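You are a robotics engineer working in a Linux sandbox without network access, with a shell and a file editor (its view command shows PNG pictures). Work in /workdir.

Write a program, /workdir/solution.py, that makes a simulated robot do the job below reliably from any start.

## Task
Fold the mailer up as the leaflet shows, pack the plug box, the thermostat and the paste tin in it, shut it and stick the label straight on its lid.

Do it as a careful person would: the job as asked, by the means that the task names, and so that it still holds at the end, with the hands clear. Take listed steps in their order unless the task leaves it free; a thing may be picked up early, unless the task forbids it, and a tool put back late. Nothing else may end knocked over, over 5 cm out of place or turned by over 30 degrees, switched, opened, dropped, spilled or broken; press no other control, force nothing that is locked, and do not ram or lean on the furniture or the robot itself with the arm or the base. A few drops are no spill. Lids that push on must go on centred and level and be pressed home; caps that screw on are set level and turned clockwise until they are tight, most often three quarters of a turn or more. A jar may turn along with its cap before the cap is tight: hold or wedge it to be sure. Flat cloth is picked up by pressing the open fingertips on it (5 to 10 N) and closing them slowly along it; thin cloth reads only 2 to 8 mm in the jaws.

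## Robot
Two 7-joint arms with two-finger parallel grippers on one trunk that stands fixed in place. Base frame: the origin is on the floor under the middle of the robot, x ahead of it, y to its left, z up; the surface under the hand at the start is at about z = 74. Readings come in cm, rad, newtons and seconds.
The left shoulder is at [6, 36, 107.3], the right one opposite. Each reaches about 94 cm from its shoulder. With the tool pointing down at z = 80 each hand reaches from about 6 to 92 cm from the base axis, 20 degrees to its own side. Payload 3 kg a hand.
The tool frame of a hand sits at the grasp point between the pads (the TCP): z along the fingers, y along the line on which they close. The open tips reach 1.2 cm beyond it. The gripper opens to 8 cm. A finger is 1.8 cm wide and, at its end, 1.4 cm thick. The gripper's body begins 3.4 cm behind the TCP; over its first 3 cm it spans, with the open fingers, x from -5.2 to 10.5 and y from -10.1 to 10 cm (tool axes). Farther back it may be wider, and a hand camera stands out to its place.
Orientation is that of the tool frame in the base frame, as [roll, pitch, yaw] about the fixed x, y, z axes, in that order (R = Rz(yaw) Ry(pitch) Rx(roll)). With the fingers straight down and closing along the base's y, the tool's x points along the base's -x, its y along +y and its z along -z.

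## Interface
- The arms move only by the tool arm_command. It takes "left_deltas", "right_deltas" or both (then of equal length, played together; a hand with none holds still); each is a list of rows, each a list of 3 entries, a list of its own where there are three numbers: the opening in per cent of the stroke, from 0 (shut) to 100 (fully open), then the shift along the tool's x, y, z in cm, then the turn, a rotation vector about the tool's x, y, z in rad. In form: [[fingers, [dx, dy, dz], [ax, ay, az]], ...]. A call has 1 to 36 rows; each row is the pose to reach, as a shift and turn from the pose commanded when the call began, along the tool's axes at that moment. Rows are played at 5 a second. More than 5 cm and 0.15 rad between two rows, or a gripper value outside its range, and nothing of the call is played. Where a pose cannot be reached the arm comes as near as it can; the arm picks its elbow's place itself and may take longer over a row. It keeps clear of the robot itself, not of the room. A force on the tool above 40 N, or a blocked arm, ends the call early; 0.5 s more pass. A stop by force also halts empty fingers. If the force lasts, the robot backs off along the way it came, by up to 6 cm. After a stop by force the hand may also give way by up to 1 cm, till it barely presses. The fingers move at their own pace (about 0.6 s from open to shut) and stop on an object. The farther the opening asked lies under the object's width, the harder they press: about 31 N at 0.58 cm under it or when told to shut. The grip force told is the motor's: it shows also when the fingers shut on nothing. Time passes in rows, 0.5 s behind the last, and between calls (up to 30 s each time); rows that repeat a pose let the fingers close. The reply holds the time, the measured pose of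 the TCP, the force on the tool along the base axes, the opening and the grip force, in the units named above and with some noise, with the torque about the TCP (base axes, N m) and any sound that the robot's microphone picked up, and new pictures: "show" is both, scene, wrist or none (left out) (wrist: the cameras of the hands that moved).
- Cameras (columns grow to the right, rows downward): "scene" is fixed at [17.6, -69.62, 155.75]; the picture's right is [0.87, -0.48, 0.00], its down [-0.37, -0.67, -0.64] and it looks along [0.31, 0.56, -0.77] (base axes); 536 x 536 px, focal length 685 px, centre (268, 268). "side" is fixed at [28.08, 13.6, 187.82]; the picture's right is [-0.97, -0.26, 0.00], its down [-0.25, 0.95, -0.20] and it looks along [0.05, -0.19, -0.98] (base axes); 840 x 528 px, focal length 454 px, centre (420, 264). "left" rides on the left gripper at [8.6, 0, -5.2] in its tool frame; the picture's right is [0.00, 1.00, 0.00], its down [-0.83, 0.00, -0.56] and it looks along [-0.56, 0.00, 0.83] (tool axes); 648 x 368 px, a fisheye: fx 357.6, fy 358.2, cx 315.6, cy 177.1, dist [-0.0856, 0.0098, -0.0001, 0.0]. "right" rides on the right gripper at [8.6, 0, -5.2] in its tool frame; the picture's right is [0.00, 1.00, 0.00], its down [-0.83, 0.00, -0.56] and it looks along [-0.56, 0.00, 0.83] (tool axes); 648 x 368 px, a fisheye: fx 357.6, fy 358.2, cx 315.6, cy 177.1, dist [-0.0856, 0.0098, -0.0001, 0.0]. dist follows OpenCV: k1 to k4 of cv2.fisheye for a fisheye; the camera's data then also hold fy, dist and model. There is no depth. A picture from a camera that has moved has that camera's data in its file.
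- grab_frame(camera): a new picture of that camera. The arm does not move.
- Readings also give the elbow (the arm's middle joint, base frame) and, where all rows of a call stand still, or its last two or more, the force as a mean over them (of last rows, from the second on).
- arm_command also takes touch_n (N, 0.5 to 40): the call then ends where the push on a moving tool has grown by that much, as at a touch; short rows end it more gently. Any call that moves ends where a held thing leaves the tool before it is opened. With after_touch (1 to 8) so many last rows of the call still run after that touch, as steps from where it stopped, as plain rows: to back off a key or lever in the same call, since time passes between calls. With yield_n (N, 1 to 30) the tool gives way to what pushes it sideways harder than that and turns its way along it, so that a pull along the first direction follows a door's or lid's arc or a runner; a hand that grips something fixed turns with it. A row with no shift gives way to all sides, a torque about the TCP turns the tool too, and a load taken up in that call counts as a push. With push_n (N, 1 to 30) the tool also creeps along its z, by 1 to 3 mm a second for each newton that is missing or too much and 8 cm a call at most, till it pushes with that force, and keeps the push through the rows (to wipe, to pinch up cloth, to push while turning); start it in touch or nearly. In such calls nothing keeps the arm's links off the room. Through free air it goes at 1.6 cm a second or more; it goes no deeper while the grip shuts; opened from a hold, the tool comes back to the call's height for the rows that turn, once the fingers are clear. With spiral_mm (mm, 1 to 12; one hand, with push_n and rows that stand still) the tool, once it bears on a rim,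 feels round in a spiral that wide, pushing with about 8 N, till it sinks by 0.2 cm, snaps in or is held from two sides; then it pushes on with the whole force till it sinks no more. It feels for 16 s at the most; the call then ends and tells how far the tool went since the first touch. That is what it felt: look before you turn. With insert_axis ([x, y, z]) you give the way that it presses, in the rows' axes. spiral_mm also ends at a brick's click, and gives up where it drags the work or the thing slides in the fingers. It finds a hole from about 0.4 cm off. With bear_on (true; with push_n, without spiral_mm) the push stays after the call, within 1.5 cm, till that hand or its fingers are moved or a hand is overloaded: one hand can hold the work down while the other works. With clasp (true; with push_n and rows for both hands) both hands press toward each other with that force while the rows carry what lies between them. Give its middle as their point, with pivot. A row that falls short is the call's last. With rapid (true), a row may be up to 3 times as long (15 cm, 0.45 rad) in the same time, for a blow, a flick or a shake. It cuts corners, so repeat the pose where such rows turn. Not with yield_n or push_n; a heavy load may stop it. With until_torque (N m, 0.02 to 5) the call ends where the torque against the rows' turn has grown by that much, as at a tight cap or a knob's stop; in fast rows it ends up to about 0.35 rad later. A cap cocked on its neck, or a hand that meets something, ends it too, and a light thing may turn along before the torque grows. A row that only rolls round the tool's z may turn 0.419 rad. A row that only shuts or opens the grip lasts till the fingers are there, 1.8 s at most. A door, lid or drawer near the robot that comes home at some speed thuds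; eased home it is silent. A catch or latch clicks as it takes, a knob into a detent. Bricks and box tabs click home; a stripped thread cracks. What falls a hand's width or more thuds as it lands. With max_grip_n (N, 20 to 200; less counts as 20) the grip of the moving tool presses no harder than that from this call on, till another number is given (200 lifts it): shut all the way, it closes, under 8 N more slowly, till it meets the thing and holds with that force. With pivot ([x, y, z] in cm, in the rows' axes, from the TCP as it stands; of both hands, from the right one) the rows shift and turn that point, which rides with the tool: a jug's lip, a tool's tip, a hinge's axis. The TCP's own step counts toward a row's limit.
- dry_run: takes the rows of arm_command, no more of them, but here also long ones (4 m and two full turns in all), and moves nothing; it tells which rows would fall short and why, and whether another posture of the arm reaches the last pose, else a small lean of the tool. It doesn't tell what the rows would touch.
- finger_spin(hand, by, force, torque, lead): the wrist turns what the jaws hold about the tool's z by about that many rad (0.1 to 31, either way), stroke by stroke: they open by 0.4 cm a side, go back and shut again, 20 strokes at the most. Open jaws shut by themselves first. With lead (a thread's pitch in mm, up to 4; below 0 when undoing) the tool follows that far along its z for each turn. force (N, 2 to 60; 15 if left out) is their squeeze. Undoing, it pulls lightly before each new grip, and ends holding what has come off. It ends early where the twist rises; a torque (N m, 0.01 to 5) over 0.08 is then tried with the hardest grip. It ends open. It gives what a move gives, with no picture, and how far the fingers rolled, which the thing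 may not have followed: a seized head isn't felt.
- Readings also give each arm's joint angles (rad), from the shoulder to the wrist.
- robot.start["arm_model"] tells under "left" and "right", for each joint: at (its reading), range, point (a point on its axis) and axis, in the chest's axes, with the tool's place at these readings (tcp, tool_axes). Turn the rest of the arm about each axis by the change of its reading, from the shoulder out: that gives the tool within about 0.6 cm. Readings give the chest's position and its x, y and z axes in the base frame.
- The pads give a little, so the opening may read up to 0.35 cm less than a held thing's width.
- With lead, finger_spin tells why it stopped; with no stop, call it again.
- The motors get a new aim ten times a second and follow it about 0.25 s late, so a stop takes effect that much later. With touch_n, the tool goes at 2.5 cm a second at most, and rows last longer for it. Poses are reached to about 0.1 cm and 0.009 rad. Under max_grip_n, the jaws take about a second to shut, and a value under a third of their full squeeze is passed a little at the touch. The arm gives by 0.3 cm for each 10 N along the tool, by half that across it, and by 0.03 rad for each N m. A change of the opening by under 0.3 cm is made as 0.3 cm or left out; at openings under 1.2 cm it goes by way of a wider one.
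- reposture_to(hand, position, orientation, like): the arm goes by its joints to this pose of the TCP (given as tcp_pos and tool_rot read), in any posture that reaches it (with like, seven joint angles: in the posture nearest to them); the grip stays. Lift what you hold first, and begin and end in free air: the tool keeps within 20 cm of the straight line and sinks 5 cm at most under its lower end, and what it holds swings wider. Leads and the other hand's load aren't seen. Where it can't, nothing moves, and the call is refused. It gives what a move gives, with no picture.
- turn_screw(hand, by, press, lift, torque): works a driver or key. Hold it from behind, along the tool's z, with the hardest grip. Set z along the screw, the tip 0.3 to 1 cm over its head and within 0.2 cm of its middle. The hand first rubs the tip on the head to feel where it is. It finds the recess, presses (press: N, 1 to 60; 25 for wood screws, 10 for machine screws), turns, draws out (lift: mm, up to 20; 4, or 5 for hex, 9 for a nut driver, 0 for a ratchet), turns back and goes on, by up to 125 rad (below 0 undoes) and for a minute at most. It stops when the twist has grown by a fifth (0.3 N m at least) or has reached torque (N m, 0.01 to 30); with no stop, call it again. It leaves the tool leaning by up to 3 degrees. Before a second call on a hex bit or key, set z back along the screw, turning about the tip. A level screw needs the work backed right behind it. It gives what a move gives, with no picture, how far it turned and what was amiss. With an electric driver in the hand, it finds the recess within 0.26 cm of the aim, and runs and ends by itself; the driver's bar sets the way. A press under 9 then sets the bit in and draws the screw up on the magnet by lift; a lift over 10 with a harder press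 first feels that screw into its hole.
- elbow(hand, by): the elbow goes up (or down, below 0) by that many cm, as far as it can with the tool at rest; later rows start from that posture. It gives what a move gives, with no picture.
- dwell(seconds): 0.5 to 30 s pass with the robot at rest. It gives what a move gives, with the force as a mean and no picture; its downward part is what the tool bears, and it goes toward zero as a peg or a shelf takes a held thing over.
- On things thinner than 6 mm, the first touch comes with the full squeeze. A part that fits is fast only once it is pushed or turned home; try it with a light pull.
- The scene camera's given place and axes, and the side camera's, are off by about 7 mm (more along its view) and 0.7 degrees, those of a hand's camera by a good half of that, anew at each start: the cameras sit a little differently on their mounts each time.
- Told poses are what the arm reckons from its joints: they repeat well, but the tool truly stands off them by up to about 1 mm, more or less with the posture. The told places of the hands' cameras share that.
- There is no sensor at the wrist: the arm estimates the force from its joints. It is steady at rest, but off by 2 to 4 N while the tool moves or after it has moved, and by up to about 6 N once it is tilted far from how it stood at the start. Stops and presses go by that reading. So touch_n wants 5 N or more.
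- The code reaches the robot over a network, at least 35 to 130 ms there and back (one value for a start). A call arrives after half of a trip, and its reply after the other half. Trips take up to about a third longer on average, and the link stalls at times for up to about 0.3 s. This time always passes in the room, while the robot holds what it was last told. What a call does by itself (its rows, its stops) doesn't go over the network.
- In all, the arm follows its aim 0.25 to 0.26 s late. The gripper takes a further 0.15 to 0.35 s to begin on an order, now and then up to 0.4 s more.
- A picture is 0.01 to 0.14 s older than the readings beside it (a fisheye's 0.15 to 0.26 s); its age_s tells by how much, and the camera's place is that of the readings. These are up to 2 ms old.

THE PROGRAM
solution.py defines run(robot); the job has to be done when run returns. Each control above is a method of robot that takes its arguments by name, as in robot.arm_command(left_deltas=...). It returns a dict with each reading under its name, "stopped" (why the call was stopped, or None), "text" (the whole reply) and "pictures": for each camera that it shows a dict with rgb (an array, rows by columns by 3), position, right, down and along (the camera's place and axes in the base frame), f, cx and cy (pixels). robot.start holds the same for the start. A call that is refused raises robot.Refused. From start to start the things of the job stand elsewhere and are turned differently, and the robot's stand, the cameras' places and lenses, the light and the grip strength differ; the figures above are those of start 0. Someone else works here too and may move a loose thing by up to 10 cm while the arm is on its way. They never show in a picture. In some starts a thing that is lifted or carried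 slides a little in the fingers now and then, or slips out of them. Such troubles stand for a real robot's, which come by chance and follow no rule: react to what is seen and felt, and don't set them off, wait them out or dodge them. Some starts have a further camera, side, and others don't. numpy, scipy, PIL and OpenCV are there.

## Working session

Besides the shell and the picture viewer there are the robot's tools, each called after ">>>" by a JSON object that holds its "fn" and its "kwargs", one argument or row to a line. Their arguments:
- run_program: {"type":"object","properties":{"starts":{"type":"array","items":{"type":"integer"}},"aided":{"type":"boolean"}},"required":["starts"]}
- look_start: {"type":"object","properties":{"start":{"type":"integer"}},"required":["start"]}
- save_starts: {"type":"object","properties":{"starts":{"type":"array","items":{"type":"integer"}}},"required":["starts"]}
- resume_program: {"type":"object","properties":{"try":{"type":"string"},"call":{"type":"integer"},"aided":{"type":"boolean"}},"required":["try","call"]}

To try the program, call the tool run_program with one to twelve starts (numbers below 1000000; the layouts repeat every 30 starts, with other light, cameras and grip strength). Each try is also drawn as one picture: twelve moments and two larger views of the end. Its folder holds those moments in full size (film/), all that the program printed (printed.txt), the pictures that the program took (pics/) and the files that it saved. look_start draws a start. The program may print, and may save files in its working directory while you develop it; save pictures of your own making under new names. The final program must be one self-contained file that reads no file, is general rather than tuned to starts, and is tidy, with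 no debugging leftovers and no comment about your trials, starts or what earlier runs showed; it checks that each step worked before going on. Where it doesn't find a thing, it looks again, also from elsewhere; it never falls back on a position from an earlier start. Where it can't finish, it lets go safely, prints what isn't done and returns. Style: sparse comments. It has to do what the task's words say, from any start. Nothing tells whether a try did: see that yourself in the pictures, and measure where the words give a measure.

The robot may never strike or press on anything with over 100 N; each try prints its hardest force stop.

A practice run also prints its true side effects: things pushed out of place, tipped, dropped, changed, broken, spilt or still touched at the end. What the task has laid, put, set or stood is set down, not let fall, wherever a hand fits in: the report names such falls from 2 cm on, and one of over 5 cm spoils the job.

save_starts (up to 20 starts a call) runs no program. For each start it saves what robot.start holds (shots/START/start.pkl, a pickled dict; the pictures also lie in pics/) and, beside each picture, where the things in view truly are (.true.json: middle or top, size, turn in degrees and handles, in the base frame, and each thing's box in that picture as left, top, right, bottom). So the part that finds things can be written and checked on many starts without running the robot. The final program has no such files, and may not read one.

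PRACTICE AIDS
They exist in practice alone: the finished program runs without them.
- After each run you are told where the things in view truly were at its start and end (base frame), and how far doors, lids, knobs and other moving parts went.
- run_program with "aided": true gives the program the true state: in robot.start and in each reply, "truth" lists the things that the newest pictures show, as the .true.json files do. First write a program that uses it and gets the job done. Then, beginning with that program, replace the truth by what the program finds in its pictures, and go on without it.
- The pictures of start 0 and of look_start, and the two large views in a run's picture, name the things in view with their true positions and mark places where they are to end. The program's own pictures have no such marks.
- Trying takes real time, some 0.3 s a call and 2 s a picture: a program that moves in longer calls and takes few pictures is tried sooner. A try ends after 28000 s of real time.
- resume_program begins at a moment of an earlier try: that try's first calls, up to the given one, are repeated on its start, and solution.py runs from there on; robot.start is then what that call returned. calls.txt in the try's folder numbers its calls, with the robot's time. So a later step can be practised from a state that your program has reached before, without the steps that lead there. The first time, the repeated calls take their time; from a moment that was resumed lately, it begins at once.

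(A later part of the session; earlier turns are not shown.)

```bash
cd /workdir; ls; wc -l src/*.py dev/*.py
```

```text
all
bak
dev
log.pkl
mk
pics
rs
runs
shots
solution.py
src
start0
   315 src/a_core.py
   240 src/b_rig.py
   345 src/c_eye.py
   230 src/d_plan.py
   773 src/e_job.py
   106 dev/aid.py
    99 dev/base.py
    61 dev/chk.py
    19 dev/col.py
    20 dev/col2.py
    28 dev/e1.py
    32 dev/e2.py
    23 dev/e3.py
    29 dev/e4.py
    41 dev/e5.py
    33 dev/e6.py
    32 dev/e7.py
    35 dev/e8.py
    41 dev/e9.py
    41 dev/f1.py
    27 dev/f2.py
    25 dev/f3.py
    22 dev/f4.py
    17 dev/f5.py
    13 dev/fs.py
     9 dev/fs2.py
    21 dev/fs3.py
    23 dev/g1.py
    12 dev/g2.py
     4 dev/g3.py
    13 dev/g4.py
    18 dev/g5.py
    21 dev/g6.py
    12 dev/gap.py
    26 dev/geo.py
    10 dev/h1.py
     6 dev/h10.py
    11 dev/h2.py
    11 dev/h3.py
    10 dev/h4.py
     8 dev/h5.py
    10 dev/h6.py
    17 dev/h7.py
    13 dev/h8.py
    10 dev/h9.py
    25 dev/l1.py
    46 dev/l2.py
    44 dev/l3.py
    19 dev/l4.py
     7 dev/l5.py
     8 dev/lab.py
    24 dev/layouts.py
    12 dev/lerr.py
    21 dev/m1.py
   121 dev/mock.py
    16 dev/outl.py
    10 dev/p1.py
    22 dev/p2.py
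     7 dev/p3.py
     9 dev/q1.py
    29 dev/q2.py
    22 dev/r1.py
     6 dev/r2.py
    22 dev/res.py
    12 dev/s1.py
    10 dev/s2.py
    18 dev/s3.py
     5 dev/s4.py
    10 dev/sheet.py
    64 dev/srch.py
    36 dev/state.py
     6 dev/sub.py
    23 dev/sw.py
     5 dev/t1.py
    14 dev/t2.py
    16 dev/t3.py
    17 dev/v1.py
    19 dev/vis.py
    18 dev/w1.py
     5 dev/w2.py
  3660 total
```

```bash
cd /workdir; cat src/a_core.py src/b_rig.py
```

```text
"""Folds a roll-end mailer, packs it, shuts it and labels it. Lengths in cm, fold angles in degrees."""
import re
from collections import namedtuple
from itertools import product

import cv2
import numpy as np
from scipy.spatial import cKDTree
from scipy.spatial.transform import Rotation

TABLE = 74.0
TIP, HEEL = 1.22, -0.55
HANDS = ('left', 'right')
OTHER = {'left': 'right', 'right': 'left'}
SIDE = {'left': -1, 'right': 1}
EX, EY, EZ = np.eye(3)


class Failed(Exception):
    pass


# ---------------------------------------------------------------- geometry

def vec(*a):
    return np.array(a, float)


def unit(v):
    return np.asarray(v, float) / np.linalg.norm(v)


def sin(deg):
    return np.sin(np.radians(deg))


def cos(deg):
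    return np.cos(np.radians(deg))


def wrap(deg, period=360):
    return (deg + period / 2) % period - period / 2


def span(a, b, step):
    return np.linspace(a, b, max(1, int(np.ceil(abs(b - a) / step))) + 1)


def rotvec(T):
    return cv2.Rodrigues(T[:3, :3].copy())[0].ravel()


def shift(*p):
    T = np.eye(4)
    T[:3, 3] = np.hstack(p)
    return T


def turn(axis, deg, about=(0, 0, 0)):
    T = np.eye(4)
    T[:3, :3] = cv2.Rodrigues(unit(axis) * np.radians(deg))[0]
    T[:3, 3] = about - T[:3, :3] @ about
    return T


def inv(T):
    out = np.eye(4)
    out[:3, :3] = T[:3, :3].T
    out[:3, 3] = -T[:3, :3].T @ T[:3, 3]
    return out


def apply(T, points):
    return np.asarray(points, float) @ T[:3, :3].T + T[:3, 3]


def on_table(x, y, yaw):
    return shift(x, y, TABLE) @ turn(EZ, yaw)


def yaw_of(T):
    return np.degrees(np.arctan2(T[1, 0], T[0, 0]))


def tool(point, z, x, at=(0, 0, 0)):
    """The tool pose with these z and x axes that puts its own point `at` on `point`."""
    z = unit(z)
    x = unit(x - z * np.dot(x, z))
    T = np.eye(4)
    T[:3, :3] = np.column_stack([x, np.cross(z, x), z])
    T[:3, 3] = point - T[:3, :3] @ at
    return T


def between(A, B, step=4.0, angle=8.0):
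    """Poses on the straight way from A (left out) to B."""
    r, d = rotvec(inv(A) @ B), B[:3, 3] - A[:3, 3]
    n = max(1, int(np.ceil(max(np.linalg.norm(d) / step, np.degrees(np.linalg.norm(r)) / angle) - 1e-6)))
    out = []
    for k in range(1, n + 1):
        T = shift(d * k / n) @ A
        T[:3, :3] = A[:3, :3] @ cv2.Rodrigues(r * k / n)[0]
        out.append(T)
    return out


def dense(start, poses, step=4.0, angle=7.5):
    out = [start]
    for T in poses:
        out += between(out[-1], T, step, angle)
    return out[1:]


def mirrored(T, s):
    """A tool pose for the mailer's right side (s = 1) or its mirror image on the left (s = -1)."""
    return np.diag([s, 1, 1, 1.0]) @ T @ np.diag([1, s, 1, 1.0])


# ---------------------------------------------------------------- the mailer
# Its frame: origin on the table under the floor's middle, x along the walls with the ears, y toward the lid.

CARD = 0.3
HALF_X, HALF_Y, WALL, LID, TUCK = 9.33, 6.15, 6.5, 11.98, 5.87


def _panels():
    def both(half):
        return half + [(-x, y) for x, y in half[::-1]]

    ear = [(9, 6.5), (14.7, 6.7), (14.7, 10.9), (12.2, 12.25), (9, 12.4)]
    wing = [(8.22, 13), (9.7, 13.4), (11.2, 14.5), (12.6, 16.1), (13.8, 18.15), (13.8, 22.05), (8.22, 24.02)]
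    table = {
        'floor': (None, (0, 0), EX, both([(HALF_X, -HALF_Y), (HALF_X, HALF_Y)])),
        'front': ('floor', (0, -HALF_Y), -EX, both([(9, -12.65), (9, -HALF_Y)])),
        'back': ('floor', (0, HALF_Y), EX, both([(9, HALF_Y), (9, 12.65)])),
        'lid': ('back', (0, 12.65), EX, both([(8.22, 12.65), (8.22, 24.63)])),
        'tuck': ('lid', (0, 24.63), EX, both([(7.72, 24.63), (7.7, 28.7), (7.15, 29.95), (5.8, 30.6)])),
    }
    for side, s in SIDE.items():
        for name, parent, x, outline in (
                ('front ear', 'front', 9, [(x, -y) for x, y in ear]),
                ('back ear', 'back', 9, ear),
                ('wing', 'lid', 8.22, wing),
                ('outer', 'floor', HALF_X, [(HALF_X, -6.2), (15.83, -6.2), (15.83, 6.2), (HALF_X, 6.2)]),
                ('top', side + ' outer', 15.83, [(15.83, -5.9), (16.52, -5.8), (16.52, 5.8), (15.83, 5.9)]),
                ('inner', side + ' top', 16.52, [(16.52, -5.8), (22.95, -5.5), (22.95, 5.5), (16.52, 5.8)])):
            table[f'{side} {name}'] = (parent, (s * x, 0), -s * EY, [(s * x, y) for x, y in outline])
    return {name: (parent, vec(*hinge, CARD / 2), axis, np.array([(x, y, CARD / 2) for x, y in outline]))
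            for name, (parent, hinge, axis, outline) in table.items()}


PANELS = _panels()


def panel_frames(folds):
    """For each panel the motion that takes it from the flat blank to its folded place."""
    frames = {None: np.eye(4)}
    for name, (parent, hinge, axis, _) in PANELS.items():
        frames[name] = frames[parent] @ turn(axis, folds.get(name, 0), hinge)
    del frames[None]
    return frames


# ---------------------------------------------------------------- the arms

class Arm:
    """Kinematics of one arm, to tell beforehand which ways it can go."""

    def __init__(self, start, hand):
        model = start['arm_model'][hand]
        chest = shift(start['chest position'])
        chest[:3, :3] = np.array(start['chest axes']).T
        self.q0 = np.array(model['at'])
        self.low, self.high = np.array(model['range']).T
        points, axes = apply(chest, model['point']), np.array([chest[:3, :3] @ unit(a) for a in model['axis']])
        self.lines = np.stack([points, axes], -1)
        self.twists = np.array([(turn(a, 90, p) - turn(a, -90, p)) / 2 for p, a in zip(points, axes)])
        self.tool0 = chest @ shift(model['tcp'])
        self.tool0[:3, :3] = chest[:3, :3] @ np.array(model['tool_axes']).T
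        self.side = SIDE[hand]

    def forward(self, q):
        """The tool's pose, and a point on each joint's axis and its direction."""
        angles = (q - self.q0)[:, None, None]
        frames = np.eye(4) + np.sin(angles) * self.twists + (1 - np.cos(angles)) * (self.twists @ self.twists)
        for i in range(1, 7):
            frames[i] = frames[i - 1] @ frames[i]
        points, axes = (frames[:, :3, :3] @ self.lines).T
        return frames[6] @ self.tool0, points.T + frames[:, :3, 3], axes.T

    def jacobian(self, q):
        T, points, axes = self.forward(q)
        return T, np.vstack([np.cross(axes, T[:3, 3] - points).T / 30, axes.T])

    def solve(self, goal, q):
        """The joint angles that reach the goal with the least change from q, or None."""
        low, high = self.low + 0.05, self.high - 0.05
        for _ in range(20):
            T, J = self.jacobian(q)
            error = np.r_[(goal[:3, 3] - T[:3, 3]) / 30, rotvec(goal @ inv(T))]
            if np.abs(error).max() < 0.002:
                return q
            free = np.ones(7)
            for _ in range(2):
                step = (J * free).T @ np.linalg.solve(J * free @ J.T + 1e-3 * np.eye(6), error)
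                free = free * ~((q + step < low) | (q + step > high))
            q = np.clip(q + step * min(1, 0.3 / (np.abs(step).max() + 1e-9)), low, high)
        return None

    def swivel(self, q):
        """How far the elbow is swung outward from its highest place."""
        shoulder, _, _, elbow, wrist, _, _ = self.forward(q)[1]
        line = unit(wrist - shoulder)
        left = unit(np.cross(EZ, line))
        return np.degrees(np.arctan2(-self.side * left @ (elbow - shoulder), np.cross(line, left) @ (elbow - shoulder)))

    def swing(self, q, steps):
        """The postures through which the elbow swings by so many steps, either way, with the tool at rest; or None."""
        out, goal, ahead = [q], self.forward(q)[0], np.eye(7)[2] * steps
        for _ in range(abs(steps)):
            null = np.linalg.svd(self.jacobian(q)[1])[2][-1]
            ahead = 0.3 * null * np.sign(null @ ahead)
            q = self.solve(goal, q + ahead)
            if q is None or np.linalg.norm(q - out[-1] - ahead) > 0.1:
                return None
            out.append(q)
        return out[1:]

    def courses(self, q, T, parts):
        """Ways through parts (poses, swings that may follow them), each as all its postures and those of each swing."""
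        if not parts:
            yield [], []
            return
        poses, choices = parts[0]
        passed = self.follow(dense(T, poses, 8, 15), q)
        for steps in choices if passed else ():
            swung = self.swing(passed[-1], steps)
            if swung is not None:
                for postures, swings in self.courses((passed + swung)[-1], poses[-1], parts[1:]):
                    yield passed + swung + postures, [swung] + swings

    def follow(self, poses, q):
        """Joint angles along a dense way, or None."""
        out = []
        for T in poses:
            q = self.solve(T, q)
            if q is None:
                return None
            out.append(q)
        return out

    def balls(self, q):
        """Spheres (x, y, z, r) round the arm, from the elbow to the flange."""
        T, points, axes = self.forward(q)
        elbow, wrist, cover = points[3], points[4], axes[5] * self.side * np.sign(self.lines[5, 1, 1])
        ahead = unit(np.sign(axes[4] @ (wrist - elbow)) * axes[4])
        out = [(*elbow, 8.5), (*(elbow + points[1]) / 2, 8)]
        out += [(*(wrist - ahead * d), 6.2) for d in (0, 20, 26, 32, 38)]
        out += [(*(wrist - ahead * d + cover * c), 5) for d, c in ((0, 7.5), (7, 8), (14, 6.5), (20, 4))]
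        out += [(*(T[:3, 3] - d * T[:3, 2]), 5) for d in (13, 17, 21, 25)]
        return np.array(out)


def hand_boxes(opening):
    """Boxes (low corner, high corner) round the gripper in its tool frame; the fingers come first."""
    g = opening / 25
    fingers = [((-0.9, g, HEEL), (0.9, g + 1.45, TIP)), ((-1.05, g, -1.5), (1.05, g + 2.05, HEEL)),
               ((-1.05, g, -3.4), (1.05, g + 2.65, -1.5))]
    fingers += [((a[0], -b[1], a[2]), (b[0], -a[1], b[2])) for a, b in fingers]
    return np.array(fingers + [((-2, -10.2, -5), (2, 10.2, -3.4)), ((-3.1, -10.2, -10.4), (3.1, 10.2, -5)),
                               ((-5.2, -1.5, -9), (-2, 1.5, -5.3)), ((7, -1.4, -7.6), (10.5, 1.4, -4)),
                               ((3, -0.7, -9.6), (7.5, 0.7, -6.6))])


def box_points(boxes, gap):
    out = []
    for low, high in boxes:
        grid = np.stack(np.meshgrid(*[span(a, b, gap) for a, b in zip(low, high)]), -1).reshape(-1, 3)
        out.append(grid[((grid == low) | (grid == high)).any(1)])
    return np.vstack(out)


HAND_BOXES = np.array([*hand_boxes(100), ((-4.2, -4.2, -29), (4.2, 4.2, -10.4))])
HAND = box_points(HAND_BOXES, 2)


def box_distance(points, boxes):
    """Signed distance of each point from the nearest box."""
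    d = np.maximum(boxes[:, 0].T[..., None] - points.T[:, None], points.T[:, None] - boxes[:, 1].T[..., None]).copy()
    return (np.sqrt((np.maximum(d, 0) ** 2).sum(0)) + np.minimum(d.max(0), 0)).min(0)


def leaning(azimuth, lean, spin):
    """The tool's turn when it leans toward that azimuth; at spin 0 its camera is on top."""
    d = vec(cos(azimuth), sin(azimuth), 0)
    return tool(vec(0, 0, 0), -d * sin(lean) - EZ * cos(lean), -d * cos(lean) + EZ * sin(lean)) @ turn(EZ, spin)


def outer_face(name, gap=0.25):
    outline = PANELS[name][3][:, :2].astype(np.float32)
    grid = np.stack(np.meshgrid(*map(span, outline.min(0), outline.max(0), (gap, gap))), -1).reshape(-1, 2)
    return np.array([(x, y, 0) for x, y in grid if cv2.pointPolygonTest(outline, (float(x), float(y)), True) > -0.01])


FACES = {name: outer_face(name) for name in PANELS}


def against(R, name, point, folds):
    """The tool, turned by R, with its shut fingers just touching a panel's outer face, their tip over that point."""
    F = panel_frames(folds)[name]
    face, fingers = apply(F, FACES[name]), hand_boxes(0)[:6]
    T = shift(apply(F, (*point, -7))) @ R @ shift(0, 0, -TIP)
    for _ in range(16):
        T = shift(F[:3, 2] * box_distance(apply(inv(T), face), fingers).min()) @ T
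    return T


# ---------------------------------------------------------------- moving

class Stopped(Failed):
    pass


class Slipped(Stopped):
    pass


def upright(T):
    """The nearest pose with the fingers straight down."""
    axis = np.cross(T[:3, 2], -EZ)
    if np.linalg.norm(axis) < 1e-4:
        return T.copy()
    return turn(axis, np.degrees(np.arccos(np.clip(-T[2, 2], -1, 1))), T[:3, 3]) @ T


def raised(T, z):
    return shift(0, 0, max(0, z - T[2, 3])) @ T


def back_off(T, d):
    return T @ shift(0, 0, -d)


def aloft(hand, x):
    return tool(vec(x, -42 * SIDE[hand], TABLE + 35), -EZ, -EX)


def ball_gap(A, B):
    """The room between two arms, but for that between their last links, which no posture changes."""
    gaps = np.linalg.norm(A[:, None, :3] - B[:, :3], axis=2) - A[:, 3:] - B[:, 3]
    return min(gaps[:-4].min(), gaps[:, :-4].min())


SWINGS = 0, 2, -2, 4, -4, 7, -7, 10, -10


class Rig:
    """The robot with absolute poses (4 x 4, base frame) for rows. `obstacles` gives points to keep clear of."""

    def __init__(self, robot, obstacles):
        self.robot, self.reply, self.obstacles = robot, robot.start, obstacles
        self.arms = {h: Arm(robot.start, h) for h in HANDS}
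        self.aim = {h: self.pose(h) for h in HANDS}
        self.strained, self.bearing, self.heard = set(), {}, ''
        self.opening = {h: 100.0 if self.width(h) > 7.5 else 12.5 * self.width(h) for h in HANDS}

    def pose(self, hand):
        T = shift(self.reply[hand + '_tcp_pos'])
        T[:3, :3] = Rotation.from_euler('xyz', self.reply[hand + '_tool_rot']).as_matrix()
        return T

    def joints(self, hand):
        return np.array(self.reply[hand + '_joint angles'])

    def width(self, hand):
        return self.reply[hand + '_grip_width']

    def force(self, hand):
        return np.array(self.reply[hand + '_wrist_force'])

    def picture(self, camera):
        return self.robot.grab_frame(camera=camera)['pictures'][camera]

    def wait(self, seconds):
        self.reply = self.robot.dwell(seconds=seconds)

    def play(self, rows, retries=3, slack=0.4, **options):
        """Plays rows (pose, opening) of one hand or both. It goes on after a mere jolt, or rows short by less than `slack`."""
        count = max(map(len, rows.values()))
        rows = {h: r + r[-1:] * (count - len(r)) for h, r in rows.items()}
        self.bearing = {h: force for h, force in self.bearing.items() if h not in rows}
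        if 'push_n' in options:
            self.strained |= set(rows)
        done = 0
        while done < count:
            local = {h: [(inv(self.aim[h]) @ T, g) for T, g in r[done:done + 36]] for h, r in rows.items()}
            n = min(next((i for i, (D, _) in enumerate(r) if i and np.trace(D) < 1.8), len(r)) for r in local.values())
            deltas = {h + '_deltas': [[float(g), D[:3, 3].tolist(), rotvec(D).tolist()] for D, g in r[:n]]
                      for h, r in local.items()}
            self.reply = self.robot.arm_command(**deltas, **options)
            self.heard += ''.join(re.findall('heard:.*', self.reply['text']))
            short = max(map(float, re.findall(r'short by ([\d.]+) cm', self.reply['text'])), default=None)
            stop = self.reply['stopped'] or ('' if short is None else 'a pose was out of reach')
            row = re.search(r'row (\d+) \((\w+) hand\)', stop)
            done += min(n, int(row[1])) if row else n
            for h, r in rows.items():
                self.aim[h], self.opening[h] = r[max(0, done - 1)]
            for h in HANDS:
                eased = np.linalg.norm((self.aim[h] - self.pose(h))[:3, 3]) > 0.3 + 0.04 * np.linalg.norm(self.force(h))
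                if self.reply['stopped'] or h in rows and (stop or eased or 'push_n' in options):
                    self.aim[h] = self.pose(h)
            if retries and row and ('its limit' in stop or 'held thing left' in stop and self.width(row[2]) > CARD / 2):
                for h, force in self.bearing.items():
                    self.bear(h, force)
                rest = {h: self.rows(h, r[max(0, done - 1):], 0.6) for h, r in rows.items()}
                return self.play(rest, retries - 1, slack, **options)
            if self.reply['stopped'] or stop and short > slack:
                raise (Slipped if 'held thing left' in stop else Stopped)(stop)
            if stop and done < count:
                return self.play({h: self.rows(h, r[done:]) for h, r in rows.items()}, retries, slack, **options)
        if options.get('bear_on'):
            self.bearing.update(dict.fromkeys(rows, options['push_n']))

    def rows(self, hand, way, step=4.0, angle=7.5):
        """A way is a list of poses or of (pose, opening); the opening changes evenly toward each."""
        out = [(self.aim[hand], self.opening[hand])]
        for goal in way:
            T0, g0 = out[-1]
            T, g = goal if isinstance(goal, tuple) else (goal, g0)
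            poses = between(T0, T, step, angle)
            out += [(P, g0 + (g - g0) * (k + 1) / len(poses)) for k, P in enumerate(poses)]
        return out[1:]

    def go(self, hand, way, step=4.0, angle=7.5, **options):
        self.play({hand: self.rows(hand, way, step, angle)}, **options)

    def touch(self, hand, way, step, force=5):
        """Goes along the way till the hand meets something, and tells whether it did."""
        try:
            self.go(hand, way, step, touch_n=force)
        except Stopped as stop:
            if 'changed by' not in str(stop):
                raise
            return True
        return False

    def push(self, hand, way, force, direction, step=4.0, **options):
        self.go(hand, way, step, push_n=force, insert_axis=(direction @ self.aim[hand][:3, :3]).tolist(), **options)

    def grip(self, hand, opening, **options):
        self.play({hand: [(self.aim[hand], opening)] * 3}, **options)

    def bear(self, hand, force):
        """Presses straight down, and keeps pressing while the other hand works."""
        self.push(hand, [self.aim[hand]] * 10, force, -EZ, bear_on=True)

    def relax(self, hand):
        """Lifts a hand that has pressed: only in free air does its reading tell where the robot is aiming it."""
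        if hand in self.strained:
            self.go(hand, [shift(0, 0, 3) @ self.aim[hand]], step=1)
            self.aim[hand] = self.pose(hand)
            self.strained.remove(hand)

    def leads(self, hand, goal, height):
        """Ways over `height` to the goal, and how much room each lacks round the hand."""
        T0 = self.aim[hand]
        points = np.vstack([self.obstacles(), apply(self.aim[OTHER[hand]], HAND[::3])])

        def room(poses):
            return min(box_distance(apply(inv(T), points), HAND_BOXES).min() for T in poses)

        enough = min(2, room([T0, goal]) - 0.3)
        for long, top, (cut, rise) in product((False, True), (height, height + 7, height + 14), ((0, 8), (0.25, 8), (0, 0))):
            A, B = upright(raised(T0, top)), upright(raised(goal, top))
            swing = wrap(yaw_of(B) - yaw_of(A))
            swing -= 360 * np.sign(swing) * long
            over = [shift(t * (B[:3, 3] - A[:3, 3])) @ turn(EZ, t * swing, A[:3, 3]) @ A for t in span(cut, 1 - cut, 0.25)]
            ends = [raised(T, min(top, T[2, 3] + rise, TABLE + 18 if cut else top)) for T in (T0, goal)]
            lead = ends[:1] + over + ends[1:] + [goal]
            yield lead, max(0, enough - room(dense(T0, lead, 3, 15)))

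    def cost(self, hand, postures, spread):
        """How ill a course suits the arm. With `spread` its elbow is wanted well out, to leave room for the other."""
        arm, other = self.arms[hand], self.arms[OTHER[hand]].balls(self.joints(OTHER[hand]))
        gap, q = min(ball_gap(arm.balls(q), other) for q in postures[::-2]), postures[-1]
        off = max(0, abs(arm.swivel(q) - 27) / 15 - 1) if spread else max(0, -25 - arm.swivel(q)) / 15
        return max(0, 4 - gap) / 2 + max(0, abs(q[2]) - 1.1) + off

    def route(self, hand, way, height, spread=False, limit=np.inf):
        """Stages (poses, postures to swing through) that lead to the way's first pose so that the arm can go on along it."""
        best, choice, tried = limit, None, 0
        for lead, lack in self.leads(hand, way[0], height):
            if lack > best - 0.1:
                continue
            parts = [(lead[:2], (0, 4, -4, 8, -8)), (lead[2:-2], SWINGS), (lead[-2:] + way[1:], (0,))]
            for postures, swung in self.arms[hand].courses(self.joints(hand), self.aim[hand], parts):
                cost, tried = lack + self.cost(hand, postures, spread), tried + 1
                if cost < best - 0.05:
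                    best, choice = cost, list(zip((lead[:2], lead[2:-2], lead[-2:]), swung))
                if best < lack + 0.01 * tried:
                    break
            if best < 0.01 * tried:
                break
        return choice

    def travel(self, hand, way, height, opening=None, spread=False):
        """Goes to the first pose of a way, in a posture that suits the rest of it."""
        self.relax(hand)
        stages = self.route(hand, way, height, spread)
        if stages is None:
            self.go(hand, [raised(self.aim[hand], TABLE + 32)], slack=3)
            self.unwind(hand)
            stages = self.route(hand, way, height, spread)
        if stages is None:
            raise Failed(f'the {hand} arm cannot reach there')
        due = []
        for k, (poses, swung) in enumerate(stages):
            due += [T if opening is None or not k else (T, opening) for T in poses]
            if swung or k == len(stages) - 1:
                self.go(hand, due, step=4.8, slack=3)
                due = []
            for q in swung[::-3][::-1]:
                self.reposture(hand, poses[-1], q)
        self.prepare(hand, way, spread)

    def prepare(self, hand, way, spread=False):
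        """Swings the elbow, where the hand stands, if another posture suits the way better."""
        best, choice = np.inf, []
        parts = [([self.aim[hand]], SWINGS), (way, (0,))]
        for postures, (swung, _) in self.arms[hand].courses(self.joints(hand), self.aim[hand], parts):
            cost = self.cost(hand, postures, spread)
            if cost < best - 0.2:
                best, choice = cost, swung
            if best < 0.2:
                break
        for q in choice[::-2][::-1]:
            self.reposture(hand, self.aim[hand], q)

    def reposture(self, hand, T, q):
        try:
            self.reply = self.robot.reposture_to(hand=hand, position=T[:3, 3].tolist(), like=list(map(float, q)),
                                                 orientation=Rotation.from_matrix(T[:3, :3]).as_euler('xyz').tolist())
            self.aim[hand] = T
        except self.robot.Refused:
            pass

    def unwind(self, hand):
        self.reposture(hand, aloft(hand, 57), (0, 0, 0, 2.1, 0, 1, 0))

    def rest(self, hand):
        """Takes a hand up and out of the other's way, and unwinds the arm if it has turned right round."""
        if abs(self.joints(hand)[2]) > 1.6 or abs(self.joints(hand)[4]) > 2.3:
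            self.travel(hand, [aloft(hand, 57)], TABLE + 30)
            self.unwind(hand)
        self.travel(hand, [aloft(hand, 42)], TABLE + 30)
```

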